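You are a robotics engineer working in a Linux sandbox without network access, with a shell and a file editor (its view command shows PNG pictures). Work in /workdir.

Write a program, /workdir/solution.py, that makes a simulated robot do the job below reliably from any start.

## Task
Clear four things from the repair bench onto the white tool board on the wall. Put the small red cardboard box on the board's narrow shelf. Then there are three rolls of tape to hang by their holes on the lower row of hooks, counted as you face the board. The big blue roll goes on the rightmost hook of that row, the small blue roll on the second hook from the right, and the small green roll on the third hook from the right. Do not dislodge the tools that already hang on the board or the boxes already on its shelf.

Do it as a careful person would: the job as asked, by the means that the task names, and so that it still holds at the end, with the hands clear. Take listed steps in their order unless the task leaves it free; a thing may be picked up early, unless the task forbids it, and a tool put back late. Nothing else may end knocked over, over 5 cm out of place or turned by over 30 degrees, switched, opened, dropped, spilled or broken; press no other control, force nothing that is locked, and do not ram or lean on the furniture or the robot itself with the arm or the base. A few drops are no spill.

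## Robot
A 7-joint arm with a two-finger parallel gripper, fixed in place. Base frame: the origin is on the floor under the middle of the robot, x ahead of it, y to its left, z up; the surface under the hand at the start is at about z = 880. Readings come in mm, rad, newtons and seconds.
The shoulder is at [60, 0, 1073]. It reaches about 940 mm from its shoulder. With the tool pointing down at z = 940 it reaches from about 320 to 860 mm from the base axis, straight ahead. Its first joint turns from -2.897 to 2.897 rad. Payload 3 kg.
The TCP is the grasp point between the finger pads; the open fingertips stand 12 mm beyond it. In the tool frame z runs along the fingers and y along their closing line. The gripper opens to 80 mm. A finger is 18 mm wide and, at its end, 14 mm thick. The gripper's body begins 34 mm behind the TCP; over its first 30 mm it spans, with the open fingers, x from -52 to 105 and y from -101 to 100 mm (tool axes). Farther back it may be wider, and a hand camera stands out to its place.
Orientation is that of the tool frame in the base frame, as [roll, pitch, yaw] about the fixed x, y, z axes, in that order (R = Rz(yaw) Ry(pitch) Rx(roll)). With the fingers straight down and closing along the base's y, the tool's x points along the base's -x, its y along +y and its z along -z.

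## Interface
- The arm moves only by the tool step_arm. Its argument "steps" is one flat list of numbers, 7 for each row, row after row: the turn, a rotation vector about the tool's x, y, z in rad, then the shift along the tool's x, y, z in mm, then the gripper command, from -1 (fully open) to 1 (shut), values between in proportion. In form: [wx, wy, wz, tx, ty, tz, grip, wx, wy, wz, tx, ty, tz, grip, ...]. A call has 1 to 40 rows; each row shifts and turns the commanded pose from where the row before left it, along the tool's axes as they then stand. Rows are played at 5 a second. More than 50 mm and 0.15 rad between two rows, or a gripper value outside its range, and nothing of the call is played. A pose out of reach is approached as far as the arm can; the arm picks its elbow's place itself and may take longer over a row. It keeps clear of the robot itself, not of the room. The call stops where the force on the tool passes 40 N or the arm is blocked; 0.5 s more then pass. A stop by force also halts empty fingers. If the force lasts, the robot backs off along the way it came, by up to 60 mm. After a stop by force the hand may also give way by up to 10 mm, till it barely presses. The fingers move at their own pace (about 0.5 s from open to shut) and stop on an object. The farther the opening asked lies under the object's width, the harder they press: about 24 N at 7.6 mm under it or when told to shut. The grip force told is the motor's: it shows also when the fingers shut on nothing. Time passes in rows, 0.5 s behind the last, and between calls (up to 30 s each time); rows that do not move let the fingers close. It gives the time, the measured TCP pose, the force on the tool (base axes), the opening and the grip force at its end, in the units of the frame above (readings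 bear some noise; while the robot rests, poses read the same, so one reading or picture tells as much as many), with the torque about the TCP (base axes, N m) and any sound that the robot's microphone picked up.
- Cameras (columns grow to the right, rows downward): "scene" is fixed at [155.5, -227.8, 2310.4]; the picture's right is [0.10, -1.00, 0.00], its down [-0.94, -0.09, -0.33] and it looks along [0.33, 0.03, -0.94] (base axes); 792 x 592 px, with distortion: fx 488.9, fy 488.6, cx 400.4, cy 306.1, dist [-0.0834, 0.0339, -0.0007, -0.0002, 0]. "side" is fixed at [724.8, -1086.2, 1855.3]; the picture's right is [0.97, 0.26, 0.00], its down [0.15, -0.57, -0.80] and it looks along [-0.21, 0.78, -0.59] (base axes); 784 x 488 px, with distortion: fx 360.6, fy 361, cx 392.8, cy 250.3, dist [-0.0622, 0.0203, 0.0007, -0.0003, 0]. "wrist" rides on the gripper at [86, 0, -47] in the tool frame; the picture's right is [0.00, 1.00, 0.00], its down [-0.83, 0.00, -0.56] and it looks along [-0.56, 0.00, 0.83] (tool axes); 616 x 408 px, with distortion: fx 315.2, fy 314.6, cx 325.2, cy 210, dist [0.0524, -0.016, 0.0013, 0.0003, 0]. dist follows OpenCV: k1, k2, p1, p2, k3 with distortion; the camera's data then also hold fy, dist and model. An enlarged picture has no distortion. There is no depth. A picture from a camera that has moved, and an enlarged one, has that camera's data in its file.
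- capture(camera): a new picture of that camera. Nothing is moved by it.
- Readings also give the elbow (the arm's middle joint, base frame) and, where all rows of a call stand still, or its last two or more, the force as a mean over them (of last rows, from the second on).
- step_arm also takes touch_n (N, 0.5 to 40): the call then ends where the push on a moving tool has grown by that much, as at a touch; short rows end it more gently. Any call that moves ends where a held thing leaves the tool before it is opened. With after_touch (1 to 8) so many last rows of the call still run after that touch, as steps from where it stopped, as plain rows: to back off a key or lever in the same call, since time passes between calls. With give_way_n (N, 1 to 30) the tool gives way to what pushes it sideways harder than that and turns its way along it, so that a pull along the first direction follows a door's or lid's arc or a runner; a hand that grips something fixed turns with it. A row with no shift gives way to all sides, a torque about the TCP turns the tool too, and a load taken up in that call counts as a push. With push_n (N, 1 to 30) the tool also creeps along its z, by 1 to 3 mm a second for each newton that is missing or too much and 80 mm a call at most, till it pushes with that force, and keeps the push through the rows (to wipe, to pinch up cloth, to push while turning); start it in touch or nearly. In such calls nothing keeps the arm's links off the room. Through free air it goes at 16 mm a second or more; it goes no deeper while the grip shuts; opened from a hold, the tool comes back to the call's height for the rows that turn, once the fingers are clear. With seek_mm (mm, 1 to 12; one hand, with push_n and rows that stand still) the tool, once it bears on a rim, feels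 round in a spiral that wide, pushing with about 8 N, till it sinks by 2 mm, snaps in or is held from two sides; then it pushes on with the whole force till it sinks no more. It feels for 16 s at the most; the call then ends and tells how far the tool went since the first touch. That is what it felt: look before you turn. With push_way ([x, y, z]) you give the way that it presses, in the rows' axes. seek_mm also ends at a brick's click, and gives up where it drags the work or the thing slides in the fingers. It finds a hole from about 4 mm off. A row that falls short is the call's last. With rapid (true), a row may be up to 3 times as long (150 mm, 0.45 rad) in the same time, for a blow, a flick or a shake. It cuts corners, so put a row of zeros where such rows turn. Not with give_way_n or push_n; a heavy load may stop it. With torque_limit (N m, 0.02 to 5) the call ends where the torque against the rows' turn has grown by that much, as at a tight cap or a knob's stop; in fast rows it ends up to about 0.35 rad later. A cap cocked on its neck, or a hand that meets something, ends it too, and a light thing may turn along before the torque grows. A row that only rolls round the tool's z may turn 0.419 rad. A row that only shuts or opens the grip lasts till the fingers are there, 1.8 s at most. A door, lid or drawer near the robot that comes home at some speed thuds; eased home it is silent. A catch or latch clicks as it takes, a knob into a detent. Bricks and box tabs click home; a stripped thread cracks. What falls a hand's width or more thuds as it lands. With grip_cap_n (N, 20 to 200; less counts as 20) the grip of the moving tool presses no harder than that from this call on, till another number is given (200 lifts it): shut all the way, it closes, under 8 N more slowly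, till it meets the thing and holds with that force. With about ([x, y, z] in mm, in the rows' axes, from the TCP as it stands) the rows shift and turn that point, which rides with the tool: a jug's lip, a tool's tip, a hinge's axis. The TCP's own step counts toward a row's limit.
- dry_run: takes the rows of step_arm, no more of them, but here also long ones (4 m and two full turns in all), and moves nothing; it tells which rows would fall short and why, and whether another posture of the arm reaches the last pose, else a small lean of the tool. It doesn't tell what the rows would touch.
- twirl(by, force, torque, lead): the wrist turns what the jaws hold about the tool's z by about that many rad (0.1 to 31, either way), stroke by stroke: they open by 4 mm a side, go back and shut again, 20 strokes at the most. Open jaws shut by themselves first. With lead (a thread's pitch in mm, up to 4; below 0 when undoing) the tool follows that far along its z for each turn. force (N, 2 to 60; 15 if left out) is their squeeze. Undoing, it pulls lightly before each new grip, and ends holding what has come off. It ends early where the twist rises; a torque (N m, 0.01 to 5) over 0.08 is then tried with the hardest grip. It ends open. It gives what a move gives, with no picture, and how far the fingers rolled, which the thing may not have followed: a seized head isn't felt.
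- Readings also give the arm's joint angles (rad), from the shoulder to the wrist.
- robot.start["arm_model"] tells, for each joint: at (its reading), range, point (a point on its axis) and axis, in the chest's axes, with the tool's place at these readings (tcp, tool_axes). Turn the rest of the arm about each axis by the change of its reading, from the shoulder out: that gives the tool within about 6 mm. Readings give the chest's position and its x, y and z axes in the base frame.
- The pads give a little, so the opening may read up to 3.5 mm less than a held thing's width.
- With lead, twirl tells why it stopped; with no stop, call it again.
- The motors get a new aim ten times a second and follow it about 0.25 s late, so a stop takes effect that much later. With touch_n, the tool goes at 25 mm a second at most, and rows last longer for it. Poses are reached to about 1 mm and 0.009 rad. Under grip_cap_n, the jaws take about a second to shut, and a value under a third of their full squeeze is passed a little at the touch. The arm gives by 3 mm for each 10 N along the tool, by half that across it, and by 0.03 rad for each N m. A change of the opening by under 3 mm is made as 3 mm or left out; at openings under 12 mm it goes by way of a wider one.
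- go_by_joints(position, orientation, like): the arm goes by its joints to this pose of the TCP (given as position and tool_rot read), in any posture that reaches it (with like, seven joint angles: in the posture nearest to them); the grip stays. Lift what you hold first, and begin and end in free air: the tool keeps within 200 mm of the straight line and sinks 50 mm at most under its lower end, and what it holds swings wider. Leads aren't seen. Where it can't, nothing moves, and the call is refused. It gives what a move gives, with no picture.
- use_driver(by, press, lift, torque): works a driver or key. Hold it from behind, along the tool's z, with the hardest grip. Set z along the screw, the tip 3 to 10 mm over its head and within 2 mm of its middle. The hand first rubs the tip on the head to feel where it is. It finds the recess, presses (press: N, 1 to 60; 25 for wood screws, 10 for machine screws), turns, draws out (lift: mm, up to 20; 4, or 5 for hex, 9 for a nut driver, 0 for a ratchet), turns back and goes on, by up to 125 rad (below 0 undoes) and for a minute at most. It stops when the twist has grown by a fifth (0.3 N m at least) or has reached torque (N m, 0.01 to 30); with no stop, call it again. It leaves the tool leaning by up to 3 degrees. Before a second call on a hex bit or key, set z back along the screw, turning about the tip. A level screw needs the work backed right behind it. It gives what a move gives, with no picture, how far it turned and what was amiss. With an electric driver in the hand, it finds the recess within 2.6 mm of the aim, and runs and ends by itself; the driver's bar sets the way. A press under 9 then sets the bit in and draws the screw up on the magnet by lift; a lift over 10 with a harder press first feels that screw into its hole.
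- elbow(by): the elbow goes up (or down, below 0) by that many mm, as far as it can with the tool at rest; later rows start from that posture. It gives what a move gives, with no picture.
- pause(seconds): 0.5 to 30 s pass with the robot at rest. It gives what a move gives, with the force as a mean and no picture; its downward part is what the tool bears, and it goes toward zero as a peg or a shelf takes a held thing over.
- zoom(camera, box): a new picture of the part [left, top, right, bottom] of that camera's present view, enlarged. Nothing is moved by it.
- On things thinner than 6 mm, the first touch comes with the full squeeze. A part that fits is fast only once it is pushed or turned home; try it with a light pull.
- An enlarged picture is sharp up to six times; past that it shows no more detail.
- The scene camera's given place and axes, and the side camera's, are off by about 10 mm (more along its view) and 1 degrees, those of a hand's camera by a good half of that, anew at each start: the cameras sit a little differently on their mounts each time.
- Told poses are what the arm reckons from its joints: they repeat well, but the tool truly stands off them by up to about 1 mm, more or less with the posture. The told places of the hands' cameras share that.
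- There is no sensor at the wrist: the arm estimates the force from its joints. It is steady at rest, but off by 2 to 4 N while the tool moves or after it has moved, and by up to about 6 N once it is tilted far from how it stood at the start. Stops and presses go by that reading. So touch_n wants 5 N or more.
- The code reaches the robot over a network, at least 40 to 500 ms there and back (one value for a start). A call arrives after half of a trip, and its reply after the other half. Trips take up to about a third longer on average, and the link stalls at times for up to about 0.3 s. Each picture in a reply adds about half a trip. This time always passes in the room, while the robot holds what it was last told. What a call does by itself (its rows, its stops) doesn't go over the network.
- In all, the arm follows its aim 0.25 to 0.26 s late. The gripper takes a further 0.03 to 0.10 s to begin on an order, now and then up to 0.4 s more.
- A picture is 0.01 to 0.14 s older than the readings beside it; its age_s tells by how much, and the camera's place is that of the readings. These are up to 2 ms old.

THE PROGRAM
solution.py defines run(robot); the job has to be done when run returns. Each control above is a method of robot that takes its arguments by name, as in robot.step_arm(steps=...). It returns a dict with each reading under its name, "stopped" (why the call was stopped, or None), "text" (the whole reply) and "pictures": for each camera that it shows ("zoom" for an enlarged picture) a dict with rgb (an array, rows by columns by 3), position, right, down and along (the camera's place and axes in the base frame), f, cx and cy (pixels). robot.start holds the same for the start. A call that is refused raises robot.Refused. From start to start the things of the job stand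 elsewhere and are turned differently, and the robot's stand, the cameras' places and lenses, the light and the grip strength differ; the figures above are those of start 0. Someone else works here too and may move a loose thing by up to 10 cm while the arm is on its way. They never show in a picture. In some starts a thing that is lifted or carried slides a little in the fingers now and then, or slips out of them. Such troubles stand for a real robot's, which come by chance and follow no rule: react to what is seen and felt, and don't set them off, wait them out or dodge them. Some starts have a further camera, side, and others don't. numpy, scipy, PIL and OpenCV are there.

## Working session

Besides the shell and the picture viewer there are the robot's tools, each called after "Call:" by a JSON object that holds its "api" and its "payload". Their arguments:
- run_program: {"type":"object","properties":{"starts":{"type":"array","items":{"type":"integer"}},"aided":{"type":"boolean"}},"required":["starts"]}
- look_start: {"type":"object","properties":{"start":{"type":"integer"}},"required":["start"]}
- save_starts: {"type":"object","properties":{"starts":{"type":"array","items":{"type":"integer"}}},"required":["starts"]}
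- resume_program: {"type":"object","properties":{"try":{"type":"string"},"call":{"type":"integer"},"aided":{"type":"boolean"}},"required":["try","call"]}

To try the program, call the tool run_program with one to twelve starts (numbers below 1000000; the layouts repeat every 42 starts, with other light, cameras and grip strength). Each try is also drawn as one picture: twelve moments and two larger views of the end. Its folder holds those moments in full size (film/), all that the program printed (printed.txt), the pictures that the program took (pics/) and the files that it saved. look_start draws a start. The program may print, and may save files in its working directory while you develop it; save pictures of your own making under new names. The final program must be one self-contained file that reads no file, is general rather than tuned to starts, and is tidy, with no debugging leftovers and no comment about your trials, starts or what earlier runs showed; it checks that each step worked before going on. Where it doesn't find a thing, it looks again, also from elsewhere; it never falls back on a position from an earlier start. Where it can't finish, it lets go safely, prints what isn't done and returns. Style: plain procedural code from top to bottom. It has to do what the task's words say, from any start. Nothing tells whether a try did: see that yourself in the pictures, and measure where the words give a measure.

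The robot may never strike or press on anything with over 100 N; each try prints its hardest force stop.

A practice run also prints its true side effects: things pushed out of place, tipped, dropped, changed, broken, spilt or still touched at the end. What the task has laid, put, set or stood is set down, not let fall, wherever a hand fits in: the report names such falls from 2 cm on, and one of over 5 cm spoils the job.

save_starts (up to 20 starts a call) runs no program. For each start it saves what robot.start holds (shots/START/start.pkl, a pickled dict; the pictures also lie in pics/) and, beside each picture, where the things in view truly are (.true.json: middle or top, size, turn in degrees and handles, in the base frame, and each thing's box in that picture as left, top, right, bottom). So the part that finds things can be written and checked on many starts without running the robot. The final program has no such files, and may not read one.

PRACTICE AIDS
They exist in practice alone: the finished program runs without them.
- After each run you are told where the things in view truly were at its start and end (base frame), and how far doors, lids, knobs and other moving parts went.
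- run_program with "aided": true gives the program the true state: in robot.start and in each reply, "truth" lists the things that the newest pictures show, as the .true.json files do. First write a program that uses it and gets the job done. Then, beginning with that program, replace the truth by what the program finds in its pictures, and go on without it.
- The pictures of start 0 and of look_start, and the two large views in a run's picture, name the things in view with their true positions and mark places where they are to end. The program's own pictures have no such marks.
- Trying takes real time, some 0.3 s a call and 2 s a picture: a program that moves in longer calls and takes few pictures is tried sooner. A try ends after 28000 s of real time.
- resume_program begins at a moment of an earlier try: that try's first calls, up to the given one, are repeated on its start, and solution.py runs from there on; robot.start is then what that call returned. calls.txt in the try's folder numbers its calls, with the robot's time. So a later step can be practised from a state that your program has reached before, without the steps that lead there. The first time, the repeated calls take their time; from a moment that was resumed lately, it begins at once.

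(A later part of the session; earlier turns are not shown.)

Call:
{"api": "run_program", "payload": {"starts": [7,11,17,3,13,18,9,1], "aided": true}}

```text
start 7: the program ran to its end; ended at 321 s after 213 calls; force stops 0; side effects: none; picture: runs/016_start7/film.png
truly, at the start (base frame, mm): fret wire box middle [377.0, 221.0, 900.0], turned 16.0 degrees; tool board shelf top [457.0, 783.0, 1308.0], turned -45.0 degrees; insulating tape middle [297.0, 184.0, 889.0], turned 135.0 degrees; bottom second tool board hook top [376.0, 863.0, 1503.0], turned -45.0 degrees; insulating tape middle [375.0, 106.0, 889.0], turned 135.0 degrees; bottom third tool board hook top [537.0, 701.0, 1503.0], turned -45.0 degrees; masking tape middle [544.0, -7.0, 892.0], turned 135.0 degrees; bottom right tool board hook top [712.0, 517.0, 1503.0], turned -45.0 degrees; valve heater switch middle [669.0, -109.0, 972.0], turned to -18.0 degrees (shut -18.0, open 18.0); valve type dial middle [728.0, -170.0, 969.0], turned to -50.0 degrees (shut -50.0, open 50.0); solvent dish middle [628.0, -192.0, 889.0], turned -45.0 degrees; valve test button middle [799.0, -240.0, 963.0], slid to -0.0 (shut 0.0, open 3.0); valve tester middle [778.0, -141.0, 927.0], turned -45.0 degrees
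truly, at the end (base frame, mm): fret wire box middle [585.0, 648.0, 1328.0], turned -45.0 degrees; tool board shelf top [457.0, 783.0, 1308.0], turned -45.0 degrees; insulating tape middle [377.0, 865.0, 1486.0], turned -2.0 degrees; bottom second tool board hook top [376.0, 863.0, 1503.0], turned -45.0 degrees; insulating tape middle [533.0, 697.0, 1487.0], turned 134.0 degrees; bottom third tool board hook top [537.0, 701.0, 1503.0], turned -45.0 degrees; masking tape middle [710.0, 513.0, 1467.0], turned 136.0 degrees; bottom right tool board hook top [712.0, 517.0, 1503.0], turned -45.0 degrees; flat screwdriver middle [344.0, 938.0, 1607.0], turned 1.0 degrees; screw box middle [421.0, 820.0, 1330.0], turned -42.0 degrees; screw box middle [472.0, 769.0, 1330.0], turned -48.0 degrees; sleeving box middle [351.0, 889.0, 1323.0], turned -44.0 degrees; nut driver middle [612.0, 668.0, 1599.0], turned -120.0 degrees; rubber mallet middle [189.0, 1036.0, 1556.0], turned -136.0 degrees
truly, parts that move: valve heater switch turns from -18 (shut) to 18 (open) degrees: -18 at the start, -18 to -18 on the way, -18 at the end; valve type dial turns from -50 (shut) to 50 (open) degrees: -50 at the start, -50 to -50 on the way, -50 at the end; valve test button slides from 0 (shut) to 3 (open) mm: -0 at the start, -0 to -0 on the way, -0 at the end; low e tuning peg turns from 0 (shut) to 360 (open) degrees: -0 at the start, -0 to -0 on the way, -0 at the end; a string tuning peg turns from 0 (shut) to 360 (open) degrees: -0 at the start, -0 to -0 on the way, -0 at the end; d string tuning peg turns from 0 (shut) to 360 (open) degrees: -0 at the start, -0 to -0 on the way, -0 at the end; high e tuning peg turns from 0 (shut) to 360 (open) degrees: 0 at the start, 0 to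 0 on the way, 0 at the end; g string tuning peg turns from 0 (shut) to 360 (open) degrees: 0 at the start, 0 to 0 on the way, 0 at the end
  refused [ 317.  499. 1442.] [ 0.9 -0.   0.5  1.  -0.5  1.5  0.7] [ 1.4 -0.2  0.1  1.9 -1.6  1.4  0.2] it found no way there; nothing moved
shelf 97.0 1299.4 [-36, 180] hooks [[91.2, -138.3, 1518.4, 1501.9, 21.5], [81.3, 115.6, 1519.4, 1499.9, 0.0], [79.9, 344.8, 1520.4, 1499.9, 0.0]] edge 270.0
the red box [377.  221.6 900.7] [89.4 39.9 39.3] bench 881.0 tops 2831
   grasp cost 51 [12. -0. 21.] pitch 0
   in hand 23  [-1.1  0.   2.3] 0.8 [11.6 -0.  22. ] err [-1.3  0.3  0.6]
   line off [-0.3 -0.8  3.8] [ 0.9  0.5  0.   0.9 -0.1  1.  -1.4] stopped in row 5: the force on the tool changed by as much as was aske
   let go at [ 569.9  634.3 1335.4] w 38.7 stretch 699 [ 0.9  0.5  0.   0.9 -0.1  1.  -1.4]
the big blue roll [544.3  -7.2 892.9] [55.5 41.2 23.7] bench 881.0 tops 2195
   grasp cost 0 [ 0. 47.  6.] pitch 0
   in hand 36  [-0.3  0.   0.1] 0.4 [ 0.1 46.9  3.7] err [ 0.2  0.8 -2.6]
   let go at [ 707.2  512.  1469.8] w 18.6 stretch 679 [ 1.   0.6 -0.5  1.   1.4  0.2 -0.4]
the small blue roll [374.8 105.8 889.6] [30.4 20.4 19.2] bench 880.0 tops 1431
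   grasp cost 0 [0. 0. 7.] pitch 0
   let go at [ 532.3  696.6 1486.8] w 59.5 stretch 710 [ 0.8  0.7  0.2  0.7 -1.   0.3 -0.2]
the small green roll [297.  183.6 889.8] [30.3 20.4 18.5] bench 880.5 tops 1143
   grasp cost 24 [-2.  0.  8.] pitch 12
   in hand 63  [-1.9  0.   9.4] 1.2 [-2.9  0.  16.7] err [-0.1 -0.5  0.7]
   line off [0.4 0.2 3.7] [-0.2  0.1 -0.   2.4 -0.1  0.8 -0.2] stopped in row 7: the force on the tool changed by as much as was aske
   let go at [ 504.7 -103.4  890.4] w 59.2 stretch 411 [-0.2  0.1 -0.   2.4 -0.1  0.8 -0.2]
the small green roll [ 505.4 -103.6  889.4] [30.3 20.5 19.7] bench 879.5 tops 1304
   grasp cost 100 [-18.   0.  33.] pitch 90
  go [ 437. -146. 1090.] [-0.8 -0.2 -0.1  2.7  1.5  1.6 -0.9] [-0.9 -0.2 -0.   2.7  1.5  1.7 -0.9] gap 684 low 990 
   in hand 73  [12.   0.   7.4] 29.2 [-6.5  0.  40.6] err [-1.   0.8  4.8]
   in hand 74  [-3.8  0.   2.7] 8.9 [-10.3   0.   43.3] err [-3.9 -0.8  8. ]
   in hand 75  [ 3.   0.  -4.1] -2.4 [-7.3  0.  39.1] err [-1.1  1.   3.5]
   in hand 76  [ 1.9  0.  -0.7] -8.2 [-5.4  0.  38.4] err [0.3 0.7 2.5]
   let go at [ 350.5  832.3 1505.2] w 18.2 stretch 719 [ 1.   1.1  1.4  0.4  0.2  0.2 -0.1]
All four things are on the tool board.
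real 810 s

start 11: the program ran to its end; ended at 739 s after 424 calls; force stops 0; side effects: none; picture: runs/016_start11/film.png
truly, at the start (base frame, mm): fret wire box middle [435.0, 186.0, 900.0], turned 36.0 degrees; tool board shelf top [457.0, 783.0, 1308.0], turned -45.0 degrees; insulating tape middle [297.0, 184.0, 889.0], turned 135.0 degrees; bottom second tool board hook top [376.0, 863.0, 1503.0], turned -45.0 degrees; insulating tape middle [375.0, 106.0, 889.0], turned 135.0 degrees; bottom third tool board hook top [537.0, 701.0, 1503.0], turned -45.0 degrees; masking tape middle [544.0, -7.0, 892.0], turned 135.0 degrees; bottom right tool board hook top [712.0, 517.0, 1503.0], turned -45.0 degrees; valve heater switch middle [669.0, -109.0, 972.0], turned to -18.0 degrees (shut -18.0, open 18.0); valve type dial middle [728.0, -170.0, 969.0], turned to -50.0 degrees (shut -50.0, open 50.0); solvent dish middle [628.0, -192.0, 889.0], turned -45.0 degrees; valve test button middle [799.0, -240.0, 963.0], slid to -0.0 (shut 0.0, open 3.0); valve tester middle [778.0, -141.0, 927.0], turned -45.0 degrees
truly, at the end (base frame, mm): fret wire box middle [584.0, 647.0, 1328.0], turned -44.0 degrees; tool board shelf top [457.0, 783.0, 1308.0], turned -45.0 degrees; insulating tape middle [297.0, 184.0, 889.0], turned 135.0 degrees; bottom second tool board hook top [376.0, 863.0, 1503.0], turned -45.0 degrees; insulating tape middle [531.0, 695.0, 1487.0], turned 137.0 degrees; bottom third tool board hook top [537.0, 701.0, 1503.0], turned -45.0 degrees; masking tape middle [544.0, 88.0, 892.0], turned 138.0 degrees; bottom right tool board hook top [712.0, 517.0, 1503.0], turned -45.0 degrees; flat screwdriver middle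 [344.0, 938.0, 1607.0], turned 1.0 degrees; screw box middle [421.0, 820.0, 1330.0], turned -42.0 degrees; screw box middle [472.0, 769.0, 1330.0], turned -48.0 degrees; sleeving box middle [351.0, 889.0, 1323.0], turned -44.0 degrees; nut driver middle [612.0, 668.0, 1599.0], turned -120.0 degrees; rubber mallet middle [189.0, 1036.0, 1556.0], turned -136.0 degrees
truly, parts that move: valve heater switch turns from -18 (shut) to 18 (open) degrees: -18 at the start, -18 to -18 on the way, -18 at the end; valve type dial turns from -50 (shut) to 50 (open) degrees: -50 at the start, -50 to -50 on the way, -50 at the end; valve test button slides from 0 (shut) to 3 (open) mm: -0 at the start, -0 to -0 on the way, -0 at the end; a string tuning peg turns from 0 (shut) to 360 (open) degrees: -0 at the start, -0 to -0 on the way, -0 at the end; low e tuning peg turns from 0 (shut) to 360 (open) degrees: -0 at the start, -0 to -0 on the way, -0 at the end; d string tuning peg turns from 0 (shut) to 360 (open) degrees: -0 at the start, -0 to -0 on the way, -0 at the end; b string tuning peg turns from 0 (shut) to 360 (open) degrees: 0 at the start, 0 to 0 on the way, 0 at the end; g string tuning peg turns from 0 (shut) to 360 (open) degrees: 0 at the start, 0 to 0 on the way, 0 at the end
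he big blue roll [544.1  89.3 892.9] [55.6 41.2 23.8] bench 881.0 tops 2453
   grasp cost 11 [ -0. -47.   6.] pitch 0
   in hand 88  [0.1 0.  2.4] 3.6 [  0.5 -46.9   8.7] err [-0.  -0.4  1.9]
   in hand 89  [0.  0.  0.1] -0.2 [  0.5 -46.9   8.8] err [-0.1  0.3  2.6]
   line off [-34.6 -36.7  -0.8] [ 0.8  0.7 -0.7  0.6 -1.8 -0.6  1.6] 
   line off [-33.2 -36.2  -2.2] [ 0.8  0.7 -0.7  0.6 -1.8 -0.5  1.6] 
Trouble with the big blue roll: something was in the way.
   line off [-0.  -0.4  3.3] [ 0.1  0.1 -0.   2.4  0.   0.6 -3.3] stopped in row 7: the force on the tool changed by as much as was aske
   let go at [544.1  88.9 893.3] w 18.6 stretch 412 [ 0.1  0.1 -0.   2.4  0.   0.6 -3.3]
the big blue roll [543.1  88.9 893. ] [55.7 41.2 23.9] bench 881.0 tops 2442
   grasp cost 10 [ -0. -47.   6.] pitch 0
   line off [-35.5 -36.8   0.4] [ 0.8  0.7 -0.8  0.6 -1.8 -0.6  1.6] 
   line off [-33.9 -36.6  -1. ] [ 0.8  0.7 -0.8  0.6 -1.8 -0.6  1.6] 
Trouble with the big blue roll: something was in the way.
   in hand 103  [ 0.4  0.  -3.5] -3.5 [  0.1 -46.9   6. ] err [ 0.2 -1.3 -1.1]
   line off [0.8 0.4 2.2] [ 0.1  0.1 -0.   2.4  0.   0.6 -3.3] stopped in row 7: the force on the tool changed by as much as was aske
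   let go at [544.   89.3 892.3] w 18.6 stretch 412 [ 0.1  0.1 -0.   2.4  0.   0.6 -3.3]
the small blue roll [374.3 107.  889.3] [30.4 20.4 19.7] bench 879.5 tops 1605
   grasp cost 0 [0. 0. 7.] pitch 0
   in hand 115  [-0.5  0.   0.9] 0.6 [-0.8  0.   9.6] err [-2.1  0.1  2.5]
   let go at [ 531.7  697.6 1487.7] w 61.3 stretch 706 [ 0.8  0.7  0.2  0.8 -0.9  0.2 -0.6]
the small green roll [296.7 184.6 890.1] [30.3 20.4 18.2] bench 881.0 tops 1184
Trouble with the small green roll: its hook is out of reach.
the small green roll [296.6 184.5 889.7] [30.4 20.5 18.5] bench 880.5 tops 1158
Trouble with the small green roll: its hook is out of reach.
the small green roll [296.5 184.7 889.9] [30.3 20.4 18.7] bench 880.5 tops 1165
Trouble with the small green roll: its hook is out of reach.
the small green roll [296.5 184.6 889.8] [30.3 20.4 18.6] bench 880.5 tops 1172
Trouble with the small green roll: its hook is out of reach.
the small green roll [296.4 184.6 890.2] [30.3 20.4 18.3] bench 881.0 tops 1162
Trouble with the small green roll: its hook is out of reach.
the small green roll [296.5 184.7 889.8] [30.3 20.4 18.6] bench 880.5 tops 1172
Trouble with the small green roll: its hook is out of reach.
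Not done: the big blue roll, the small green roll.
real 1618 s

start 17: the program ran to its end; ended at 316 s after 213 calls; force stops 0; side effects: none; picture: runs/016_start17/film.png
truly, at the start (base frame, mm): fret wire box middle [548.0, 80.0, 900.0], turned 121.0 degrees; tool board shelf top [528.0, 712.0, 1308.0], turned -45.0 degrees; insulating tape middle [368.0, 113.0, 889.0], turned 135.0 degrees; bottom second tool board hook top [447.0, 792.0, 1503.0], turned -45.0 degrees; insulating tape middle [445.0, 35.0, 889.0], turned 135.0 degrees; bottom third tool board hook top [608.0, 630.0, 1503.0], turned -45.0 degrees; masking tape middle [615.0, -78.0, 892.0], turned 135.0 degrees; bottom right tool board hook top [783.0, 446.0, 1503.0], turned -45.0 degrees; soldering station switch middle [598.0, 198.0, 917.0], turned to -18.0 degrees (shut -18.0, open 18.0); clamped jack plug middle [684.0, 94.0, 921.0], turned -45.0 degrees; spare knob middle [965.0, 191.0, 1212.0], turned -23.0 degrees; iron temperature knob middle [563.0, 237.0, 915.0], turned to -0.0 degrees (shut -135.0, open 135.0); boxed valve middle [950.0, 207.0, 1480.0], turned -45.0 degrees; spare knob middle [990.0, 165.0, 1212.0], turned -73.0 degrees; soldering station middle [589.0, 292.0, 922.0], turned -45.0 degrees; valve heater switch middle [740.0, -179.0, 972.0], turned to -18.0 degrees (shut -18.0, open 18.0)
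truly, at the end (base frame, mm): fret wire box middle [655.0, 577.0, 1328.0], turned 136.0 degrees; tool board shelf top [528.0, 712.0, 1308.0], turned -45.0 degrees; insulating tape middle [460.0, 806.0, 1485.0], turned 131.0 degrees; bottom second tool board hook top [447.0, 792.0, 1503.0], turned -45.0 degrees; insulating tape middle [605.0, 628.0, 1486.0], turned 137.0 degrees; bottom third tool board hook top [608.0, 630.0, 1503.0], turned -45.0 degrees; masking tape middle [778.0, 441.0, 1467.0], turned 132.0 degrees; bottom right tool board hook top [783.0, 446.0, 1503.0], turned -45.0 degrees; flat screwdriver middle [415.0, 867.0, 1607.0], turned 1.0 degrees; screw box middle [491.0, 749.0, 1330.0], turned -42.0 degrees; screw box middle [542.0, 698.0, 1330.0], turned -48.0 degrees; sleeving box middle [422.0, 818.0, 1323.0], turned -44.0 degrees; nut driver middle [683.0, 597.0, 1599.0], turned -120.0 degrees; rubber mallet middle [260.0, 965.0, 1556.0], turned -136.0 degrees
truly, parts that move: soldering station switch turns from -18 (shut) to 18 (open) degrees: -18 at the start, -18 to -18 on the way, -18 at the end; iron temperature knob turns from -135 (shut) to 135 (open) degrees: -0 at the start, -0 to -0 on the way, -0 at the end; valve heater switch turns from -18 (shut) to 18 (open) degrees: -18 at the start, -18 to -18 on the way, -18 at the end; low e tuning peg turns from 0 (shut) to 360 (open) degrees: -0 at the start, -0 to -0 on the way, -0 at the end; a string tuning peg turns from 0 (shut) to 360 (open) degrees: -0 at the start, -0 to -0 on the way, -0 at the end; high e tuning peg turns from 0 (shut) to 360 (open) degrees: 0 at the start, 0 to 0 on the way, 0 at the end; d string tuning peg turns from 0 (shut) to 360 (open) degrees: -0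 at the start, -0 to -0 on the way, -0 at the end; g string tuning peg turns from 0 (shut) to 360 (open) degrees: 0 at the start, 0 to 0 on the way, 0 at the end
  refused [ 328.  501. 1435.] [ 1.3  0.3  0.   0.6 -0.6  1.7  0.6] [ 1.4 -0.2  0.1  1.9 -1.6  1.4  0.2] it found no way there; nothing moved
shelf 98.0 1301.0 [-138, 78] hooks [[92.1, -239.8, 1521.0, 1501.5, 20.6], [81.4, 13.8, 1520.0, 1501.0, 0.0], [82.0, 242.4, 1521.0, 1500.5, 0.0]] edge 272.0
the red box [548.7  80.1 900.2] [89.8 39.8 38.2] bench 881.0999999999999 tops 2468
   grasp cost 49 [12.  0. 21.] pitch 0
   line off [-1.1 -0.7  3.2] [ 0.7  0.5  0.1  1.   0.   0.9 -1.6] 
   let go at [ 640.4  562.5 1335.8] w 38.3 stretch 692 [ 0.7  0.5  0.1  1.   0.   0.9 -1.6]
the big blue roll [615.9 -78.1 892.9] [55.5 41.3 23.7] bench 881.0999999999999 tops 2041
   grasp cost 0 [ 0. 47.  6.] pitch 0
   in hand 35  [-0.   0.  -1.5] -1.2 [ 0.7 46.9  2.9] err [ 0.8 -0.5 -2.6]
   in hand 36  [-0.1  0.   2.6] 2.1 [ 0.6 46.9  5.5] err [ 0.5  0.4 -1.3]
   let go at [ 777.7  440.5 1469. ] w 18.5 stretch 680 [ 0.6  0.5 -0.   1.   1.3  0.2  0.5]
the small blue roll [446.5  35.2 889.3] [30.2 20.4 19.3] bench 879.5999999999999 tops 1286
   grasp cost 0 [0. 0. 7.] pitch 0
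   in hand 46  [1.6 0.  8.1] 0.6 [ 2.   0.  15.7] err [ 2.2 -0.4 -1.4]
   in hand 48  [ 0.   0.  -0.6] 0.1 [ 2.2  0.  15.5] err [ 2.8  0.5 -1.7]
   let go at [ 604.4  626.5 1487.1] w 58.7 stretch 690 [ 0.3  0.7  1.   0.9 -1.5  0.3 -0.7]
the small green roll [368.7 113.  889.9] [30.1 20.5 18.5] bench 880.5999999999999 tops 1094
   grasp cost 0 [0. 0. 8.] pitch 0
   line off [ 0.6 -0.3  3.8] [-0.2  0.  -0.   2.5  0.   0.6 -1.1] stopped in row 7: the force on the tool changed by as much as was aske
   let go at [ 506.4 -101.9  890.7] w 61.1 stretch 370 [-0.2  0.  -0.   2.5  0.   0.6 -1.1]
the small green roll [ 507.9 -101.2  889.4] [30.2 20.6 19.6] bench 879.5999999999999 tops 776
   grasp cost 0 [ 0.  0. 32.] pitch 90
  go [ 453. -156. 1090.] [-0.8 -0.2 -0.1  2.6  1.5  1.6 -0.9] [-0.9 -0.2 -0.   2.6  1.5  1.6 -0.9] gap 681 low 989 
   in hand 73  [ 3.1  0.  -3.9] 2.2 [ 3.4  0.  28.3] err [ 2.6  0.6 -4. ]
   in hand 74  [-2.6  0.   4.8] -20.9 [ 0.8  0.  33.1] err [0.2 0.5 1.1]
   in hand 75  [ 0.4  0.  -0.3] 20.8 [ 1.2  0.  32.8] err [-0.   0.   0.6]
   in hand 76  [-0.5  0.  -0.2] -20.6 [ 0.7  0.  32.7] err [-0.7  0.7  0.4]
   let go at [ 423.7  765.3 1506.6] w 18.5 stretch 697 [ 1.1  0.6  0.   0.8  2.1  0.4 -0.8]
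All four things are on the tool board.
real 792 s

start 3: the program ran to its end; ended at 271 s after 171 calls; force stops 0; side effects: none; picture: runs/016_start3/film.png
truly, at the start (base frame, mm): fret wire box middle [465.0, 81.0, 900.0], turned -35.0 degrees; tool board shelf top [457.0, 712.0, 1308.0], turned -45.0 degrees; insulating tape middle [297.0, 113.0, 889.0], turned 135.0 degrees; bottom second tool board hook top [376.0, 792.0, 1503.0], turned -45.0 degrees; insulating tape middle [375.0, 35.0, 889.0], turned 135.0 degrees; bottom third tool board hook top [537.0, 630.0, 1503.0], turned -45.0 degrees; masking tape middle [544.0, -78.0, 892.0], turned 135.0 degrees; bottom right tool board hook top [712.0, 446.0, 1503.0], turned -45.0 degrees; spare knob middle [894.0, 191.0, 1212.0], turned -23.0 degrees; spare knob middle [920.0, 165.0, 1212.0], turned -73.0 degrees; boxed valve middle [879.0, 207.0, 1480.0], turned -45.0 degrees; spare knob middle [920.0, 218.0, 1212.0], turned 169.0 degrees; boxed valve middle [901.0, 185.0, 1480.0], turned -45.0 degrees; soldering station switch middle [528.0, 198.0, 917.0], turned to -18.0 degrees (shut -18.0, open 18.0); boxed valve middle [922.0, 162.0, 1480.0], turned -45.0 degrees; spare knob middle [946.0, 192.0, 1212.0], turned -116.0 degrees
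truly, at the end (base frame, mm): fret wire box middle [584.0, 578.0, 1328.0], turned 135.0 degrees; tool board shelf top [457.0, 712.0, 1308.0], turned -45.0 degrees; insulating tape middle [371.0, 788.0, 1487.0], turned -42.0 degrees; bottom second tool board hook top [376.0, 792.0, 1503.0], turned -45.0 degrees; insulating tape middle [534.0, 628.0, 1487.0], turned 135.0 degrees; bottom third tool board hook top [537.0, 630.0, 1503.0], turned -45.0 degrees; masking tape middle [704.0, 439.0, 1468.0], turned 136.0 degrees; bottom right tool board hook top [712.0, 446.0, 1503.0], turned -45.0 degrees; flat screwdriver middle [344.0, 867.0, 1607.0], turned 1.0 degrees; screw box middle [421.0, 749.0, 1330.0], turned -42.0 degrees; screw box middle [472.0, 698.0, 1330.0], turned -48.0 degrees; sleeving box middle [351.0, 818.0, 1323.0], turned -44.0 degrees; nut driver middle [612.0, 597.0, 1599.0], turned -120.0 degrees; rubber mallet middle [189.0, 965.0, 1556.0], turned -136.0 degrees
truly, parts that move: soldering station switch turns from -18 (shut) to 18 (open) degrees: -18 at the start, -18 to -18 on the way, -18 at the end; low e tuning peg turns from 0 (shut) to 360 (open) degrees: -0 at the start, -0 to -0 on the way, -0 at the end; a string tuning peg turns from 0 (shut) to 360 (open) degrees: -0 at the start, -0 to -0 on the way, -0 at the end; d string tuning peg turns from 0 (shut) to 360 (open) degrees: -0 at the start, -0 to -0 on the way, -0 at the end; high e tuning peg turns from 0 (shut) to 360 (open) degrees: 0 at the start, 0 to 0 on the way, 0 at the end; b string tuning peg turns from 0 (shut) to 360 (open) degrees: 0 at the start, 0 to 0 on the way, 0 at the end; g string tuning peg turns from 0 (shut) to 360 (open) degrees: 0 at the start, 0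 to 0 on the way, 0 at the end; high e guitar string turns from -1 (shut) to 1 (open) degrees: 0 at the start, 0 to 0 on the way, 0 at the end
shelf 98.0 1301.0 [-83, 127] hooks [[91.9, -188.2, 1521.0, 1501.5, 20.2], [79.4, 65.5, 1517.0, 1500.5, 0.0], [80.8, 294.1, 1520.0, 1500.5, 0.0]] edge 222.0
the red box [465.1  82.  900.3] [89.1 39.9 39.6] bench 880.5 tops 2597
   grasp cost 39 [ 0.  0. 21.] pitch 0
   line off [-0.4  0.2  3. ] [ 0.8  0.3  0.   1.2 -0.1  0.9 -1.5] stopped in row 5: the force on the tool changed by as much as was aske
   let go at [ 569.8  565.1 1336. ] w 38.9 stretch 667 [ 0.8  0.3  0.   1.2 -0.1  0.9 -1.5]
the big blue roll [545.  -77.5 893.1] [55.6 41.2 24.2] bench 881.0 tops 2247
   grasp cost 0 [ 0. 47.  6.] pitch 0
   let go at [ 707.3  441.2 1468.9] w 18.7 stretch 638 [ 0.6  0.3  0.1  1.2  1.5  0.1 -0.8]
the small blue roll [375.3  35.6 889.2] [30.5 20.4 19.3] bench 879.5 tops 1150
   grasp cost 0 [0. 0. 7.] pitch 0
   let go at [ 533.9  627.7 1487.8] w 59.6 stretch 661 [-1.8 -0.4  2.6  1.3 -0.2 -0.  -0.7]
the small green roll [297.4 113.5 890. ] [30.5 20.3 17.9] bench 881.0 tops 1055
   grasp cost 74 [-2.  0. 12.] pitch 12
   let go at [ 369.7  787.3 1488.5] w 59.2 stretch 709 [ 1.2  0.7  0.1  0.7 -1.6  0.4 -1.8]
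All four things are on the tool board.
real 594 s

start 13: the program ran to its end; ended at 264 s after 171 calls; force stops 0; side effects: none; picture: runs/016_start13/film.png
truly, at the start (base frame, mm): fret wire box middle [402.0, 85.0, 900.0], turned 161.0 degrees; insulating tape middle [322.0, 71.0, 889.0], turned 129.0 degrees; bottom second tool board hook top [411.0, 757.0, 1503.0], turned -45.0 degrees; insulating tape middle [410.0, 0.0, 889.0], turned 135.0 degrees; bottom third tool board hook top [573.0, 595.0, 1503.0], turned -45.0 degrees; masking tape middle [580.0, -113.0, 892.0], turned 135.0 degrees; bottom right tool board hook top [748.0, 411.0, 1503.0], turned -45.0 degrees; spare knob middle [929.0, 155.0, 1212.0], turned -23.0 degrees; soldering station switch middle [563.0, 163.0, 917.0], turned to -18.0 degrees (shut -18.0, open 18.0); boxed valve middle [914.0, 172.0, 1480.0], turned -45.0 degrees; spare knob middle [955.0, 130.0, 1212.0], turned -73.0 degrees; iron temperature knob middle [527.0, 202.0, 915.0], turned to -0.0 degrees (shut -135.0, open 135.0); boxed valve middle [936.0, 150.0, 1480.0], turned -45.0 degrees; clamped jack plug middle [649.0, 58.0, 921.0], turned -45.0 degrees; soldering station middle [553.0, 256.0, 922.0], turned -45.0 degrees; boxed valve middle [957.0, 126.0, 1480.0], turned -45.0 degrees
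truly, at the end (base frame, mm): fret wire box middle [620.0, 543.0, 1328.0], turned 135.0 degrees; tool board shelf top [493.0, 677.0, 1308.0], turned -45.0 degrees; insulating tape middle [409.0, 755.0, 1486.0], turned 137.0 degrees; bottom second tool board hook top [411.0, 757.0, 1503.0], turned -45.0 degrees; insulating tape middle [569.0, 591.0, 1487.0], turned 135.0 degrees; bottom third tool board hook top [573.0, 595.0, 1503.0], turned -45.0 degrees; masking tape middle [739.0, 402.0, 1468.0], turned 136.0 degrees; bottom right tool board hook top [748.0, 411.0, 1503.0], turned -45.0 degrees; flat screwdriver middle [379.0, 832.0, 1607.0], turned 1.0 degrees; screw box middle [456.0, 713.0, 1330.0], turned -42.0 degrees; screw box middle [507.0, 663.0, 1330.0], turned -48.0 degrees; sleeving box middle [387.0, 783.0, 1323.0], turned -44.0 degrees; nut driver middle [648.0, 562.0, 1599.0], turned -120.0 degrees; rubber mallet middle [225.0, 930.0, 1556.0], turned -136.0 degrees
truly, parts that move: soldering station switch turns from -18 (shut) to 18 (open) degrees: -18 at the start, -18 to -18 on the way, -18 at the end; iron temperature knob turns from -135 (shut) to 135 (open) degrees: -0 at the start, -0 to -0 on the way, -0 at the end; low e tuning peg turns from 0 (shut) to 360 (open) degrees: -0 at the start, -0 to -0 on the way, -0 at the end; a string tuning peg turns from 0 (shut) to 360 (open) degrees: -0 at the start, -0 to -0 on the way, -0 at the end; high e tuning peg turns from 0 (shut) to 360 (open) degrees: 0 at the start, 0 to 0 on the way, 0 at the end; d string tuning peg turns from 0 (shut) to 360 (open) degrees: -0 at the start, -0 to -0 on the way, -0 at the end; b string tuning peg turns from 0 (shut) to 360 (open) degrees: 0 at the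 start, 0 to 0 on the way, 0 at the end; g string tuning peg turns from 0 (shut) to 360 (open) degrees: 0 at the start, 0 to 0 on the way, 0 at the end
shelf 98.0 1300.5 [-136, 80] hooks [[90.7, -239.2, 1520.5, 1501.0, 21.7], [81.7, 15.6, 1519.5, 1500.5, 0.0], [80.8, 243.9, 1519.5, 1500.0, 0.0]] edge 221.0
the red box [401.5  85.8 900.4] [89.3 41.5 38.4] bench 881.2 tops 2466
   grasp cost 134 [ 0.  0. 21.] pitch 0
   line off [-1.  -0.2  3.5] [ 0.7  0.3  0.   1.3 -0.   0.9 -1.6] stopped in row 6: the force on the tool changed by as much as was aske
   let go at [ 605.1  529.9 1335.7] w 39.1 stretch 664 [ 0.7  0.3  0.   1.3 -0.   0.9 -1.6]
the big blue roll [ 580.1 -112.3  893.2] [55.6 41.2 24.1] bench 881.2 tops 2288
   grasp cost 3 [ 0. 47.  6.] pitch 0
   in hand 34  [0.  0.  2.7] 2.3 [-0.7 46.9  8.6] err [-0.3  0.1  2. ]
   let go at [ 743.2  406.  1469.5] w 18.6 stretch 649 [ 0.5  0.4  0.1  1.2  1.5  0.2 -0.8]
the small blue roll [410.2   0.9 889.9] [30.3 20.4 19.5] bench 880.2 tops 1087
   grasp cost 0 [0. 0. 7.] pitch 0
   let go at [ 568.2  591.2 1487.5] w 59.7 stretch 654 [-1.9 -0.3  2.7  1.3  0.1 -0.1 -0.9]
the small green roll [321.8  71.1 890. ] [30.2 20.4 18.6] bench 880.7 tops 859
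   grasp cost 71 [3. 0. 7.] pitch 22
   in hand 58  [ 6.4  0.  -5.3] 2.5 [8.8 0.  2.7] err [ 5.3 -0.7 -5.4]
   in hand 59  [-0.   0.  -0.5] 0.1 [8.7 0.  2.2] err [ 6.3  0.6 -6.3]
   in hand 60  [0.  0.  0.8] -0.3 [8.7 0.  3. ] err [ 5.6 -0.2 -5.9]
   let go at [ 407.6  751.5 1487.8] w 60.4 stretch 698 [ 0.7  0.7  0.7  0.9 -0.7  0.1 -1.2]
All four things are on the tool board.
real 682 s

start 18: the program ran to its end; ended at 257 s after 169 calls; force stops 0; side effects: none; picture: runs/016_start18/film.png
truly, at the start (base frame, mm): fret wire box middle [316.0, -330.0, 900.0], turned -33.0 degrees; insulating tape middle [290.0, -130.0, 889.0], turned 90.0 degrees; bottom second tool board hook top [826.0, 294.0, 1503.0], turned -90.0 degrees; insulating tape middle [290.0, -240.0, 889.0], turned 90.0 degrees; bottom third tool board hook top [826.0, 66.0, 1503.0], turned -90.0 degrees; masking tape middle [330.0, -440.0, 892.0], turned 90.0 degrees; bottom right tool board hook top [819.0, -188.0, 1503.0], turned -90.0 degrees; screw box middle [827.0, 160.0, 1330.0], turned -93.0 degrees; d string tuning peg middle [520.0, 45.0, 979.0], turned to -0.0 degrees (shut 0.0, open 360.0); a string tuning peg middle [520.0, 85.0, 979.0], turned to -0.0 degrees (shut 0.0, open 360.0); low e tuning peg middle [520.0, 125.0, 979.0], turned to -0.0 degrees (shut 0.0, open 360.0); screw box middle [827.0, 232.0, 1330.0], turned -87.0 degrees; g string tuning peg middle [400.0, 45.0, 979.0], turned to 0.0 degrees (shut 0.0, open 360.0); soldering iron middle [568.0, -97.0, 929.0], turned 0.0 degrees; b string tuning peg middle [400.0, 85.0, 979.0], turned to 0.0 degrees (shut 0.0, open 360.0); nut driver middle [855.0, -11.0, 1599.0], turned -165.0 degrees
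truly, at the end (base frame, mm): fret wire box middle [822.0, -4.0, 1328.0], turned -90.0 degrees; tool board shelf top [827.0, 180.0, 1308.0], turned -90.0 degrees; insulating tape middle [821.0, 295.0, 1487.0], turned -89.0 degrees; bottom second tool board hook top [826.0, 294.0, 1503.0], turned -90.0 degrees; insulating tape middle [817.0, 65.0, 1487.0], turned 90.0 degrees; bottom third tool board hook top [826.0, 66.0, 1503.0], turned -90.0 degrees; masking tape middle [812.0, -188.0, 1468.0], turned 92.0 degrees; bottom right tool board hook top [819.0, -188.0, 1503.0], turned -90.0 degrees; flat screwdriver middle [856.0, 370.0, 1607.0], turned -44.0 degrees; screw box middle [827.0, 232.0, 1330.0], turned -87.0 degrees; screw box middle [827.0, 160.0, 1330.0], turned -93.0 degrees; sleeving box middle [827.0, 330.0, 1323.0], turned -89.0 degrees; nut driver middle [855.0, -11.0, 1599.0], turned -165.0 degrees; rubber mallet middle [816.0, 548.0, 1556.0], turned 179.0 degrees
truly, parts that move: d string tuning peg turns from 0 (shut) to 360 (open) degrees: -0 at the start, -0 to -0 on the way, -0 at the end; a string tuning peg turns from 0 (shut) to 360 (open) degrees: -0 at the start, -0 to -0 on the way, -0 at the end; low e tuning peg turns from 0 (shut) to 360 (open) degrees: -0 at the start, -0 to -0 on the way, -0 at the end; g string tuning peg turns from 0 (shut) to 360 (open) degrees: 0 at the start, 0 to 0 on the way, 0 at the end; b string tuning peg turns from 0 (shut) to 360 (open) degrees: 0 at the start, 0 to 0 on the way, 0 at the end; high e tuning peg turns from 0 (shut) to 360 (open) degrees: 0 at the start, 0 to 0 on the way, 0 at the end; high e guitar string turns from -1 (shut) to 1 (open) degrees: 0 at the start, 0 to 0 on the way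, 0 at the end; b guitar string turns from -1 (shut) to 1 (open) degrees: 0 at the start, 0 to 0 on the way, 0 at the end
shelf 98.0 1301.2 [-86, 128] hooks [[90.0, -189.7, 1520.7, 1501.7, 21.6], [81.5, 65.2, 1520.2, 1500.7, 0.0], [79.8, 293.8, 1520.2, 1500.7, 0.0]] edge 222.0
the red box [ 317.6 -330.1  900.2] [89.3 39.4 40.9] bench 879.7 tops 1911
   grasp cost 20 [ 0.  0. 20.] pitch 0
   line off [0.5 0.3 2.5] [-0.   0.2  0.   1.3  0.   0.9 -1.6] stopped in row 5: the force on the tool changed by as much as was aske
   let go at [ 803.5   -3.6 1336.1] w 38.8 stretch 654 [-0.   0.2  0.   1.3  0.   0.9 -1.6]
the big blue roll [ 331.7 -440.2  891.9] [55.6 41.2 24.4] bench 879.7 tops 2443
   grasp cost 0 [ 0. 47.  6.] pitch 0
   in hand 33  [-0.4  0.   2.3] 1.3 [-0.2 46.9  8.9] err [0.3 1.1 2.5]
   in hand 34  [0.  0.  1.3] 1.0 [-0.2 46.9 10.2] err [-0.3  1.3  3.8]
   let go at [ 815.  -188.1 1470. ] w 18.6 stretch 644 [-0.3  0.3  0.   1.2  1.5  0.2 -1.1]
the small blue roll [ 291.5 -240.2  888.3] [30.6 20.4 19.2] bench 878.7 tops 797
   grasp cost 0 [0. 0. 7.] pitch 0
   in hand 45  [0.9 0.  7.8] 0.1 [ 0.7  0.  15.1] err [-1.5 -0.9  1.5]
   in hand 47  [3.  0.  0.2] 2.2 [ 4.1  0.  14.2] err [-1.4 -0.3  2.1]
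   let go at [ 819.5   67.5 1487.3] w 59.2 stretch 632 [-2.6 -0.2  2.7  1.5  0.2 -0.1 -1.5]
the small green roll [ 291.3 -130.2  888.4] [30.7 20.4 18.5] bench 879.2 tops 940
   grasp cost 70 [-2.  0.  8.] pitch 12
   let go at [ 820.9  295.5 1487.4] w 60.8 stretch 684 [ 0.4  0.5 -0.   0.9 -1.7  0.4 -1.5]
All four things are on the tool board.
real 565 s

start 9: the program ran to its end; ended at 236 s after 169 calls; force stops 0; side effects: none; picture: runs/016_start9/film.png
truly, at the start (base frame, mm): fret wire box middle [407.0, -203.0, 900.0], turned -18.0 degrees; insulating tape middle [290.0, -130.0, 889.0], turned 90.0 degrees; bottom second tool board hook top [826.0, 294.0, 1503.0], turned -90.0 degrees; insulating tape middle [290.0, -240.0, 889.0], turned 90.0 degrees; bottom third tool board hook top [826.0, 66.0, 1503.0], turned -90.0 degrees; masking tape middle [330.0, -440.0, 892.0], turned 90.0 degrees; bottom right tool board hook top [819.0, -188.0, 1503.0], turned -90.0 degrees; screw box middle [827.0, 160.0, 1330.0], turned -93.0 degrees; d string tuning peg middle [520.0, 45.0, 979.0], turned to -0.0 degrees (shut 0.0, open 360.0); a string tuning peg middle [520.0, 85.0, 979.0], turned to -0.0 degrees (shut 0.0, open 360.0); low e tuning peg middle [520.0, 125.0, 979.0], turned to -0.0 degrees (shut 0.0, open 360.0); screw box middle [827.0, 232.0, 1330.0], turned -87.0 degrees; g string tuning peg middle [400.0, 45.0, 979.0], turned to 0.0 degrees (shut 0.0, open 360.0); soldering iron middle [568.0, -97.0, 929.0], turned 0.0 degrees; b string tuning peg middle [400.0, 85.0, 979.0], turned to 0.0 degrees (shut 0.0, open 360.0); nut driver middle [855.0, -11.0, 1599.0], turned -165.0 degrees
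truly, at the end (base frame, mm): fret wire box middle [820.0, -6.0, 1328.0], turned -91.0 degrees; tool board shelf top [827.0, 180.0, 1308.0], turned -90.0 degrees; insulating tape middle [821.0, 294.0, 1486.0], turned -86.0 degrees; bottom second tool board hook top [826.0, 294.0, 1503.0], turned -90.0 degrees; insulating tape middle [817.0, 66.0, 1487.0], turned 93.0 degrees; bottom third tool board hook top [826.0, 66.0, 1503.0], turned -90.0 degrees; masking tape middle [811.0, -189.0, 1467.0], turned 91.0 degrees; bottom right tool board hook top [819.0, -188.0, 1503.0], turned -90.0 degrees; flat screwdriver middle [856.0, 370.0, 1607.0], turned -44.0 degrees; screw box middle [827.0, 232.0, 1330.0], turned -87.0 degrees; screw box middle [827.0, 160.0, 1330.0], turned -93.0 degrees; sleeving box middle [827.0, 330.0, 1323.0], turned -89.0 degrees; nut driver middle [855.0, -11.0, 1599.0], turned -165.0 degrees; rubber mallet middle [816.0, 548.0, 1556.0], turned 179.0 degrees
truly, parts that move: d string tuning peg turns from 0 (shut) to 360 (open) degrees: -0 at the start, -0 to -0 on the way, -0 at the end; a string tuning peg turns from 0 (shut) to 360 (open) degrees: -0 at the start, -0 to -0 on the way, -0 at the end; low e tuning peg turns from 0 (shut) to 360 (open) degrees: -0 at the start, -0 to -0 on the way, -0 at the end; g string tuning peg turns from 0 (shut) to 360 (open) degrees: 0 at the start, 0 to 0 on the way, 0 at the end; b string tuning peg turns from 0 (shut) to 360 (open) degrees: 0 at the start, 0 to 0 on the way, 0 at the end; high e guitar string turns from -1 (shut) to 1 (open) degrees: 0 at the start, 0 to 0 on the way, 0 at the end; b guitar string turns from -1 (shut) to 1 (open) degrees: 0 at the start, 0 to 0 on the way, 0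 at the end; g guitar string turns from -1 (shut) to 1 (open) degrees: 0 at the start, 0 to 0 on the way, 0 at the end
shelf 98.0 1301.9 [-86, 128] hooks [[91.0, -188.9, 1521.9, 1502.4, 21.9], [81.0, 66.0, 1520.9, 1501.9, 0.0], [79.0, 294.8, 1521.9, 1501.4, 0.0]] edge 221.0
the red box [ 407.9 -202.   902.5] [89.6 39.6 39.1] bench 883.0 tops 2653
   grasp cost 24 [12.  0. 21.] pitch 0
   line off [-1.  -0.4  5.2] [ 0.   0.2 -0.   1.4 -0.1  0.9 -1.5] stopped in row 5: the force on the tool changed by as much as was aske
   let go at [ 798.6   -4.9 1338.7] w 38.4 stretch 649 [ 0.   0.2 -0.   1.4 -0.1  0.9 -1.5]
the big blue roll [ 331.3 -439.5  894.2] [55.7 41.5 24.4] bench 882.0 tops 2299
   grasp cost 0 [-0. 47.  6.] pitch 0
   in hand 33  [-0.   0.  -0.8] -0.5 [ 0.8 47.1  4.9] err [ 0.2  1.6 -2.8]
   let go at [ 809.4 -189.4 1470. ] w 18.6 stretch 641 [-0.3  0.3 -0.   1.3  1.5  0.3 -0.9]
the small blue roll [ 291.2 -239.5  891.5] [30.4 20.6 18.9] bench 882.0 tops 870
   grasp cost 0 [0. 0. 8.] pitch 0
   in hand 45  [1.7 0.  3.4] 1.8 [ 1.5  0.  10.3] err [ 0.4 -0.8 -1.9]
   let go at [ 816.3   66.  1488.7] w 59.2 stretch 634 [-2.6 -0.3  2.6  1.5  0.2 -0.1 -1.3]
the small green roll [ 290.9 -129.3  891. ] [30.4 20.6 17.9] bench 882.0 tops 964
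   grasp cost 46 [-2.  0.  8.] pitch 12
   in hand 57  [-1.7  0.   6.6] 0.7 [-3.2  0.  14.2] err [ 4.1  0.7 -3.2]
   in hand 58  [-0.4  0.   0.5] 0.2 [-3.5  0.  14.7] err [ 3.2 -0.2 -3.7]
   in hand 59  [-0.2  0.  -0.1] 0.2 [-3.7  0.  14.6] err [ 3.6  0.6 -2.6]
   let go at [ 817.7  294.9 1489.2] w 58.9 stretch 677 [ 0.4  0.4 -0.   1.  -1.7  0.3 -1.7]
All four things are on the tool board.
real 614 s

start 1: the program ran to its end; ended at 46 s after 32 calls; force stops 0; side effects: none; picture: runs/016_start1/film.png
truly, at the start (base frame, mm): fret wire box middle [632.0, -116.0, 900.0], turned -114.0 degrees; tool board shelf top [599.0, 571.0, 1308.0], turned -45.0 degrees; insulating tape middle [438.0, -28.0, 889.0], turned 135.0 degrees; bottom second tool board hook top [517.0, 651.0, 1503.0], turned -45.0 degrees; insulating tape middle [516.0, -106.0, 889.0], turned 135.0 degrees; bottom third tool board hook top [679.0, 489.0, 1503.0], turned -45.0 degrees; masking tape middle [686.0, -219.0, 892.0], turned 135.0 degrees; bottom right tool board hook top [854.0, 305.0, 1503.0], turned -45.0 degrees; soldering station switch middle [669.0, 57.0, 917.0], turned to -18.0 degrees (shut -18.0, open 18.0); iron temperature knob middle [633.0, 96.0, 915.0], turned to -0.0 degrees (shut -135.0, open 135.0); g string tuning peg middle [392.0, 173.0, 979.0], turned to 0.0 degrees (shut 0.0, open 360.0); soldering iron middle [612.0, 192.0, 929.0], turned 45.0 degrees; clamped jack plug middle [755.0, -48.0, 921.0], turned -45.0 degrees
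truly, at the end (base frame, mm): fret wire box middle [632.0, -116.0, 900.0], turned -114.0 degrees; tool board shelf top [599.0, 571.0, 1308.0], turned -45.0 degrees; insulating tape middle [438.0, -28.0, 889.0], turned 135.0 degrees; bottom second tool board hook top [517.0, 651.0, 1503.0], turned -45.0 degrees; insulating tape middle [516.0, -106.0, 889.0], turned 135.0 degrees; bottom third tool board hook top [679.0, 489.0, 1503.0], turned -45.0 degrees; masking tape middle [686.0, -219.0, 892.0], turned 135.0 degrees; bottom right tool board hook top [854.0, 305.0, 1503.0], turned -45.0 degrees; screw box middle [613.0, 556.0, 1330.0], turned -48.0 degrees; screw box middle [562.0, 607.0, 1330.0], turned -42.0 degrees; sleeving box middle [493.0, 677.0, 1323.0], turned -44.0 degrees; nut driver middle [754.0, 456.0, 1599.0], turned -120.0 degrees; low e tuning peg middle [421.0, 315.0, 979.0], turned to -0.0 degrees (shut 0.0, open 360.0); a string tuning peg middle [449.0, 286.0, 979.0], turned to -0.0 degrees (shut 0.0, open 360.0); d string tuning peg middle [477.0, 258.0, 979.0], turned to -0.0 degrees (shut 0.0, open 360.0); flat screwdriver middle [485.0, 726.0, 1607.0], turned 1.0 degrees
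truly, parts that move: soldering station switch turns from -18 (shut) to 18 (open) degrees: -18 at the start, -18 to -18 on the way, -18 at the end; iron temperature knob turns from -135 (shut) to 135 (open) degrees: -0 at the start, -0 to -0 on the way, -0 at the end; g string tuning peg turns from 0 (shut) to 360 (open) degrees: 0 at the start, 0 to 0 on the way, 0 at the end; low e tuning peg turns from 0 (shut) to 360 (open) degrees: -0 at the start, -0 to -0 on the way, -0 at the end; a string tuning peg turns from 0 (shut) to 360 (open) degrees: -0 at the start, -0 to -0 on the way, -0 at the end; high e tuning peg turns from 0 (shut) to 360 (open) degrees: 0 at the start, 0 to 0 on the way, 0 at the end; d string tuning peg turns from 0 (shut) to 360 (open) degrees: -0 at the start, -0 to -0 on the way, -0 at the end; b string tuning peg turns from 0 (shut) to 360 (open) degrees: 0 at the start, 0 to 0 on the way, 0 at the end
  go [ 523.  264. 1326.] [ 1.2 -0.4 -0.4  2.4  0.9 -0.5 -0.9] [ 0.4 -0.4  0.2  2.5  0.1 -0.4 -0.1] gap 284 low 1212 
Nothing is done: the lower row of hooks was not found.
real 115 s
```

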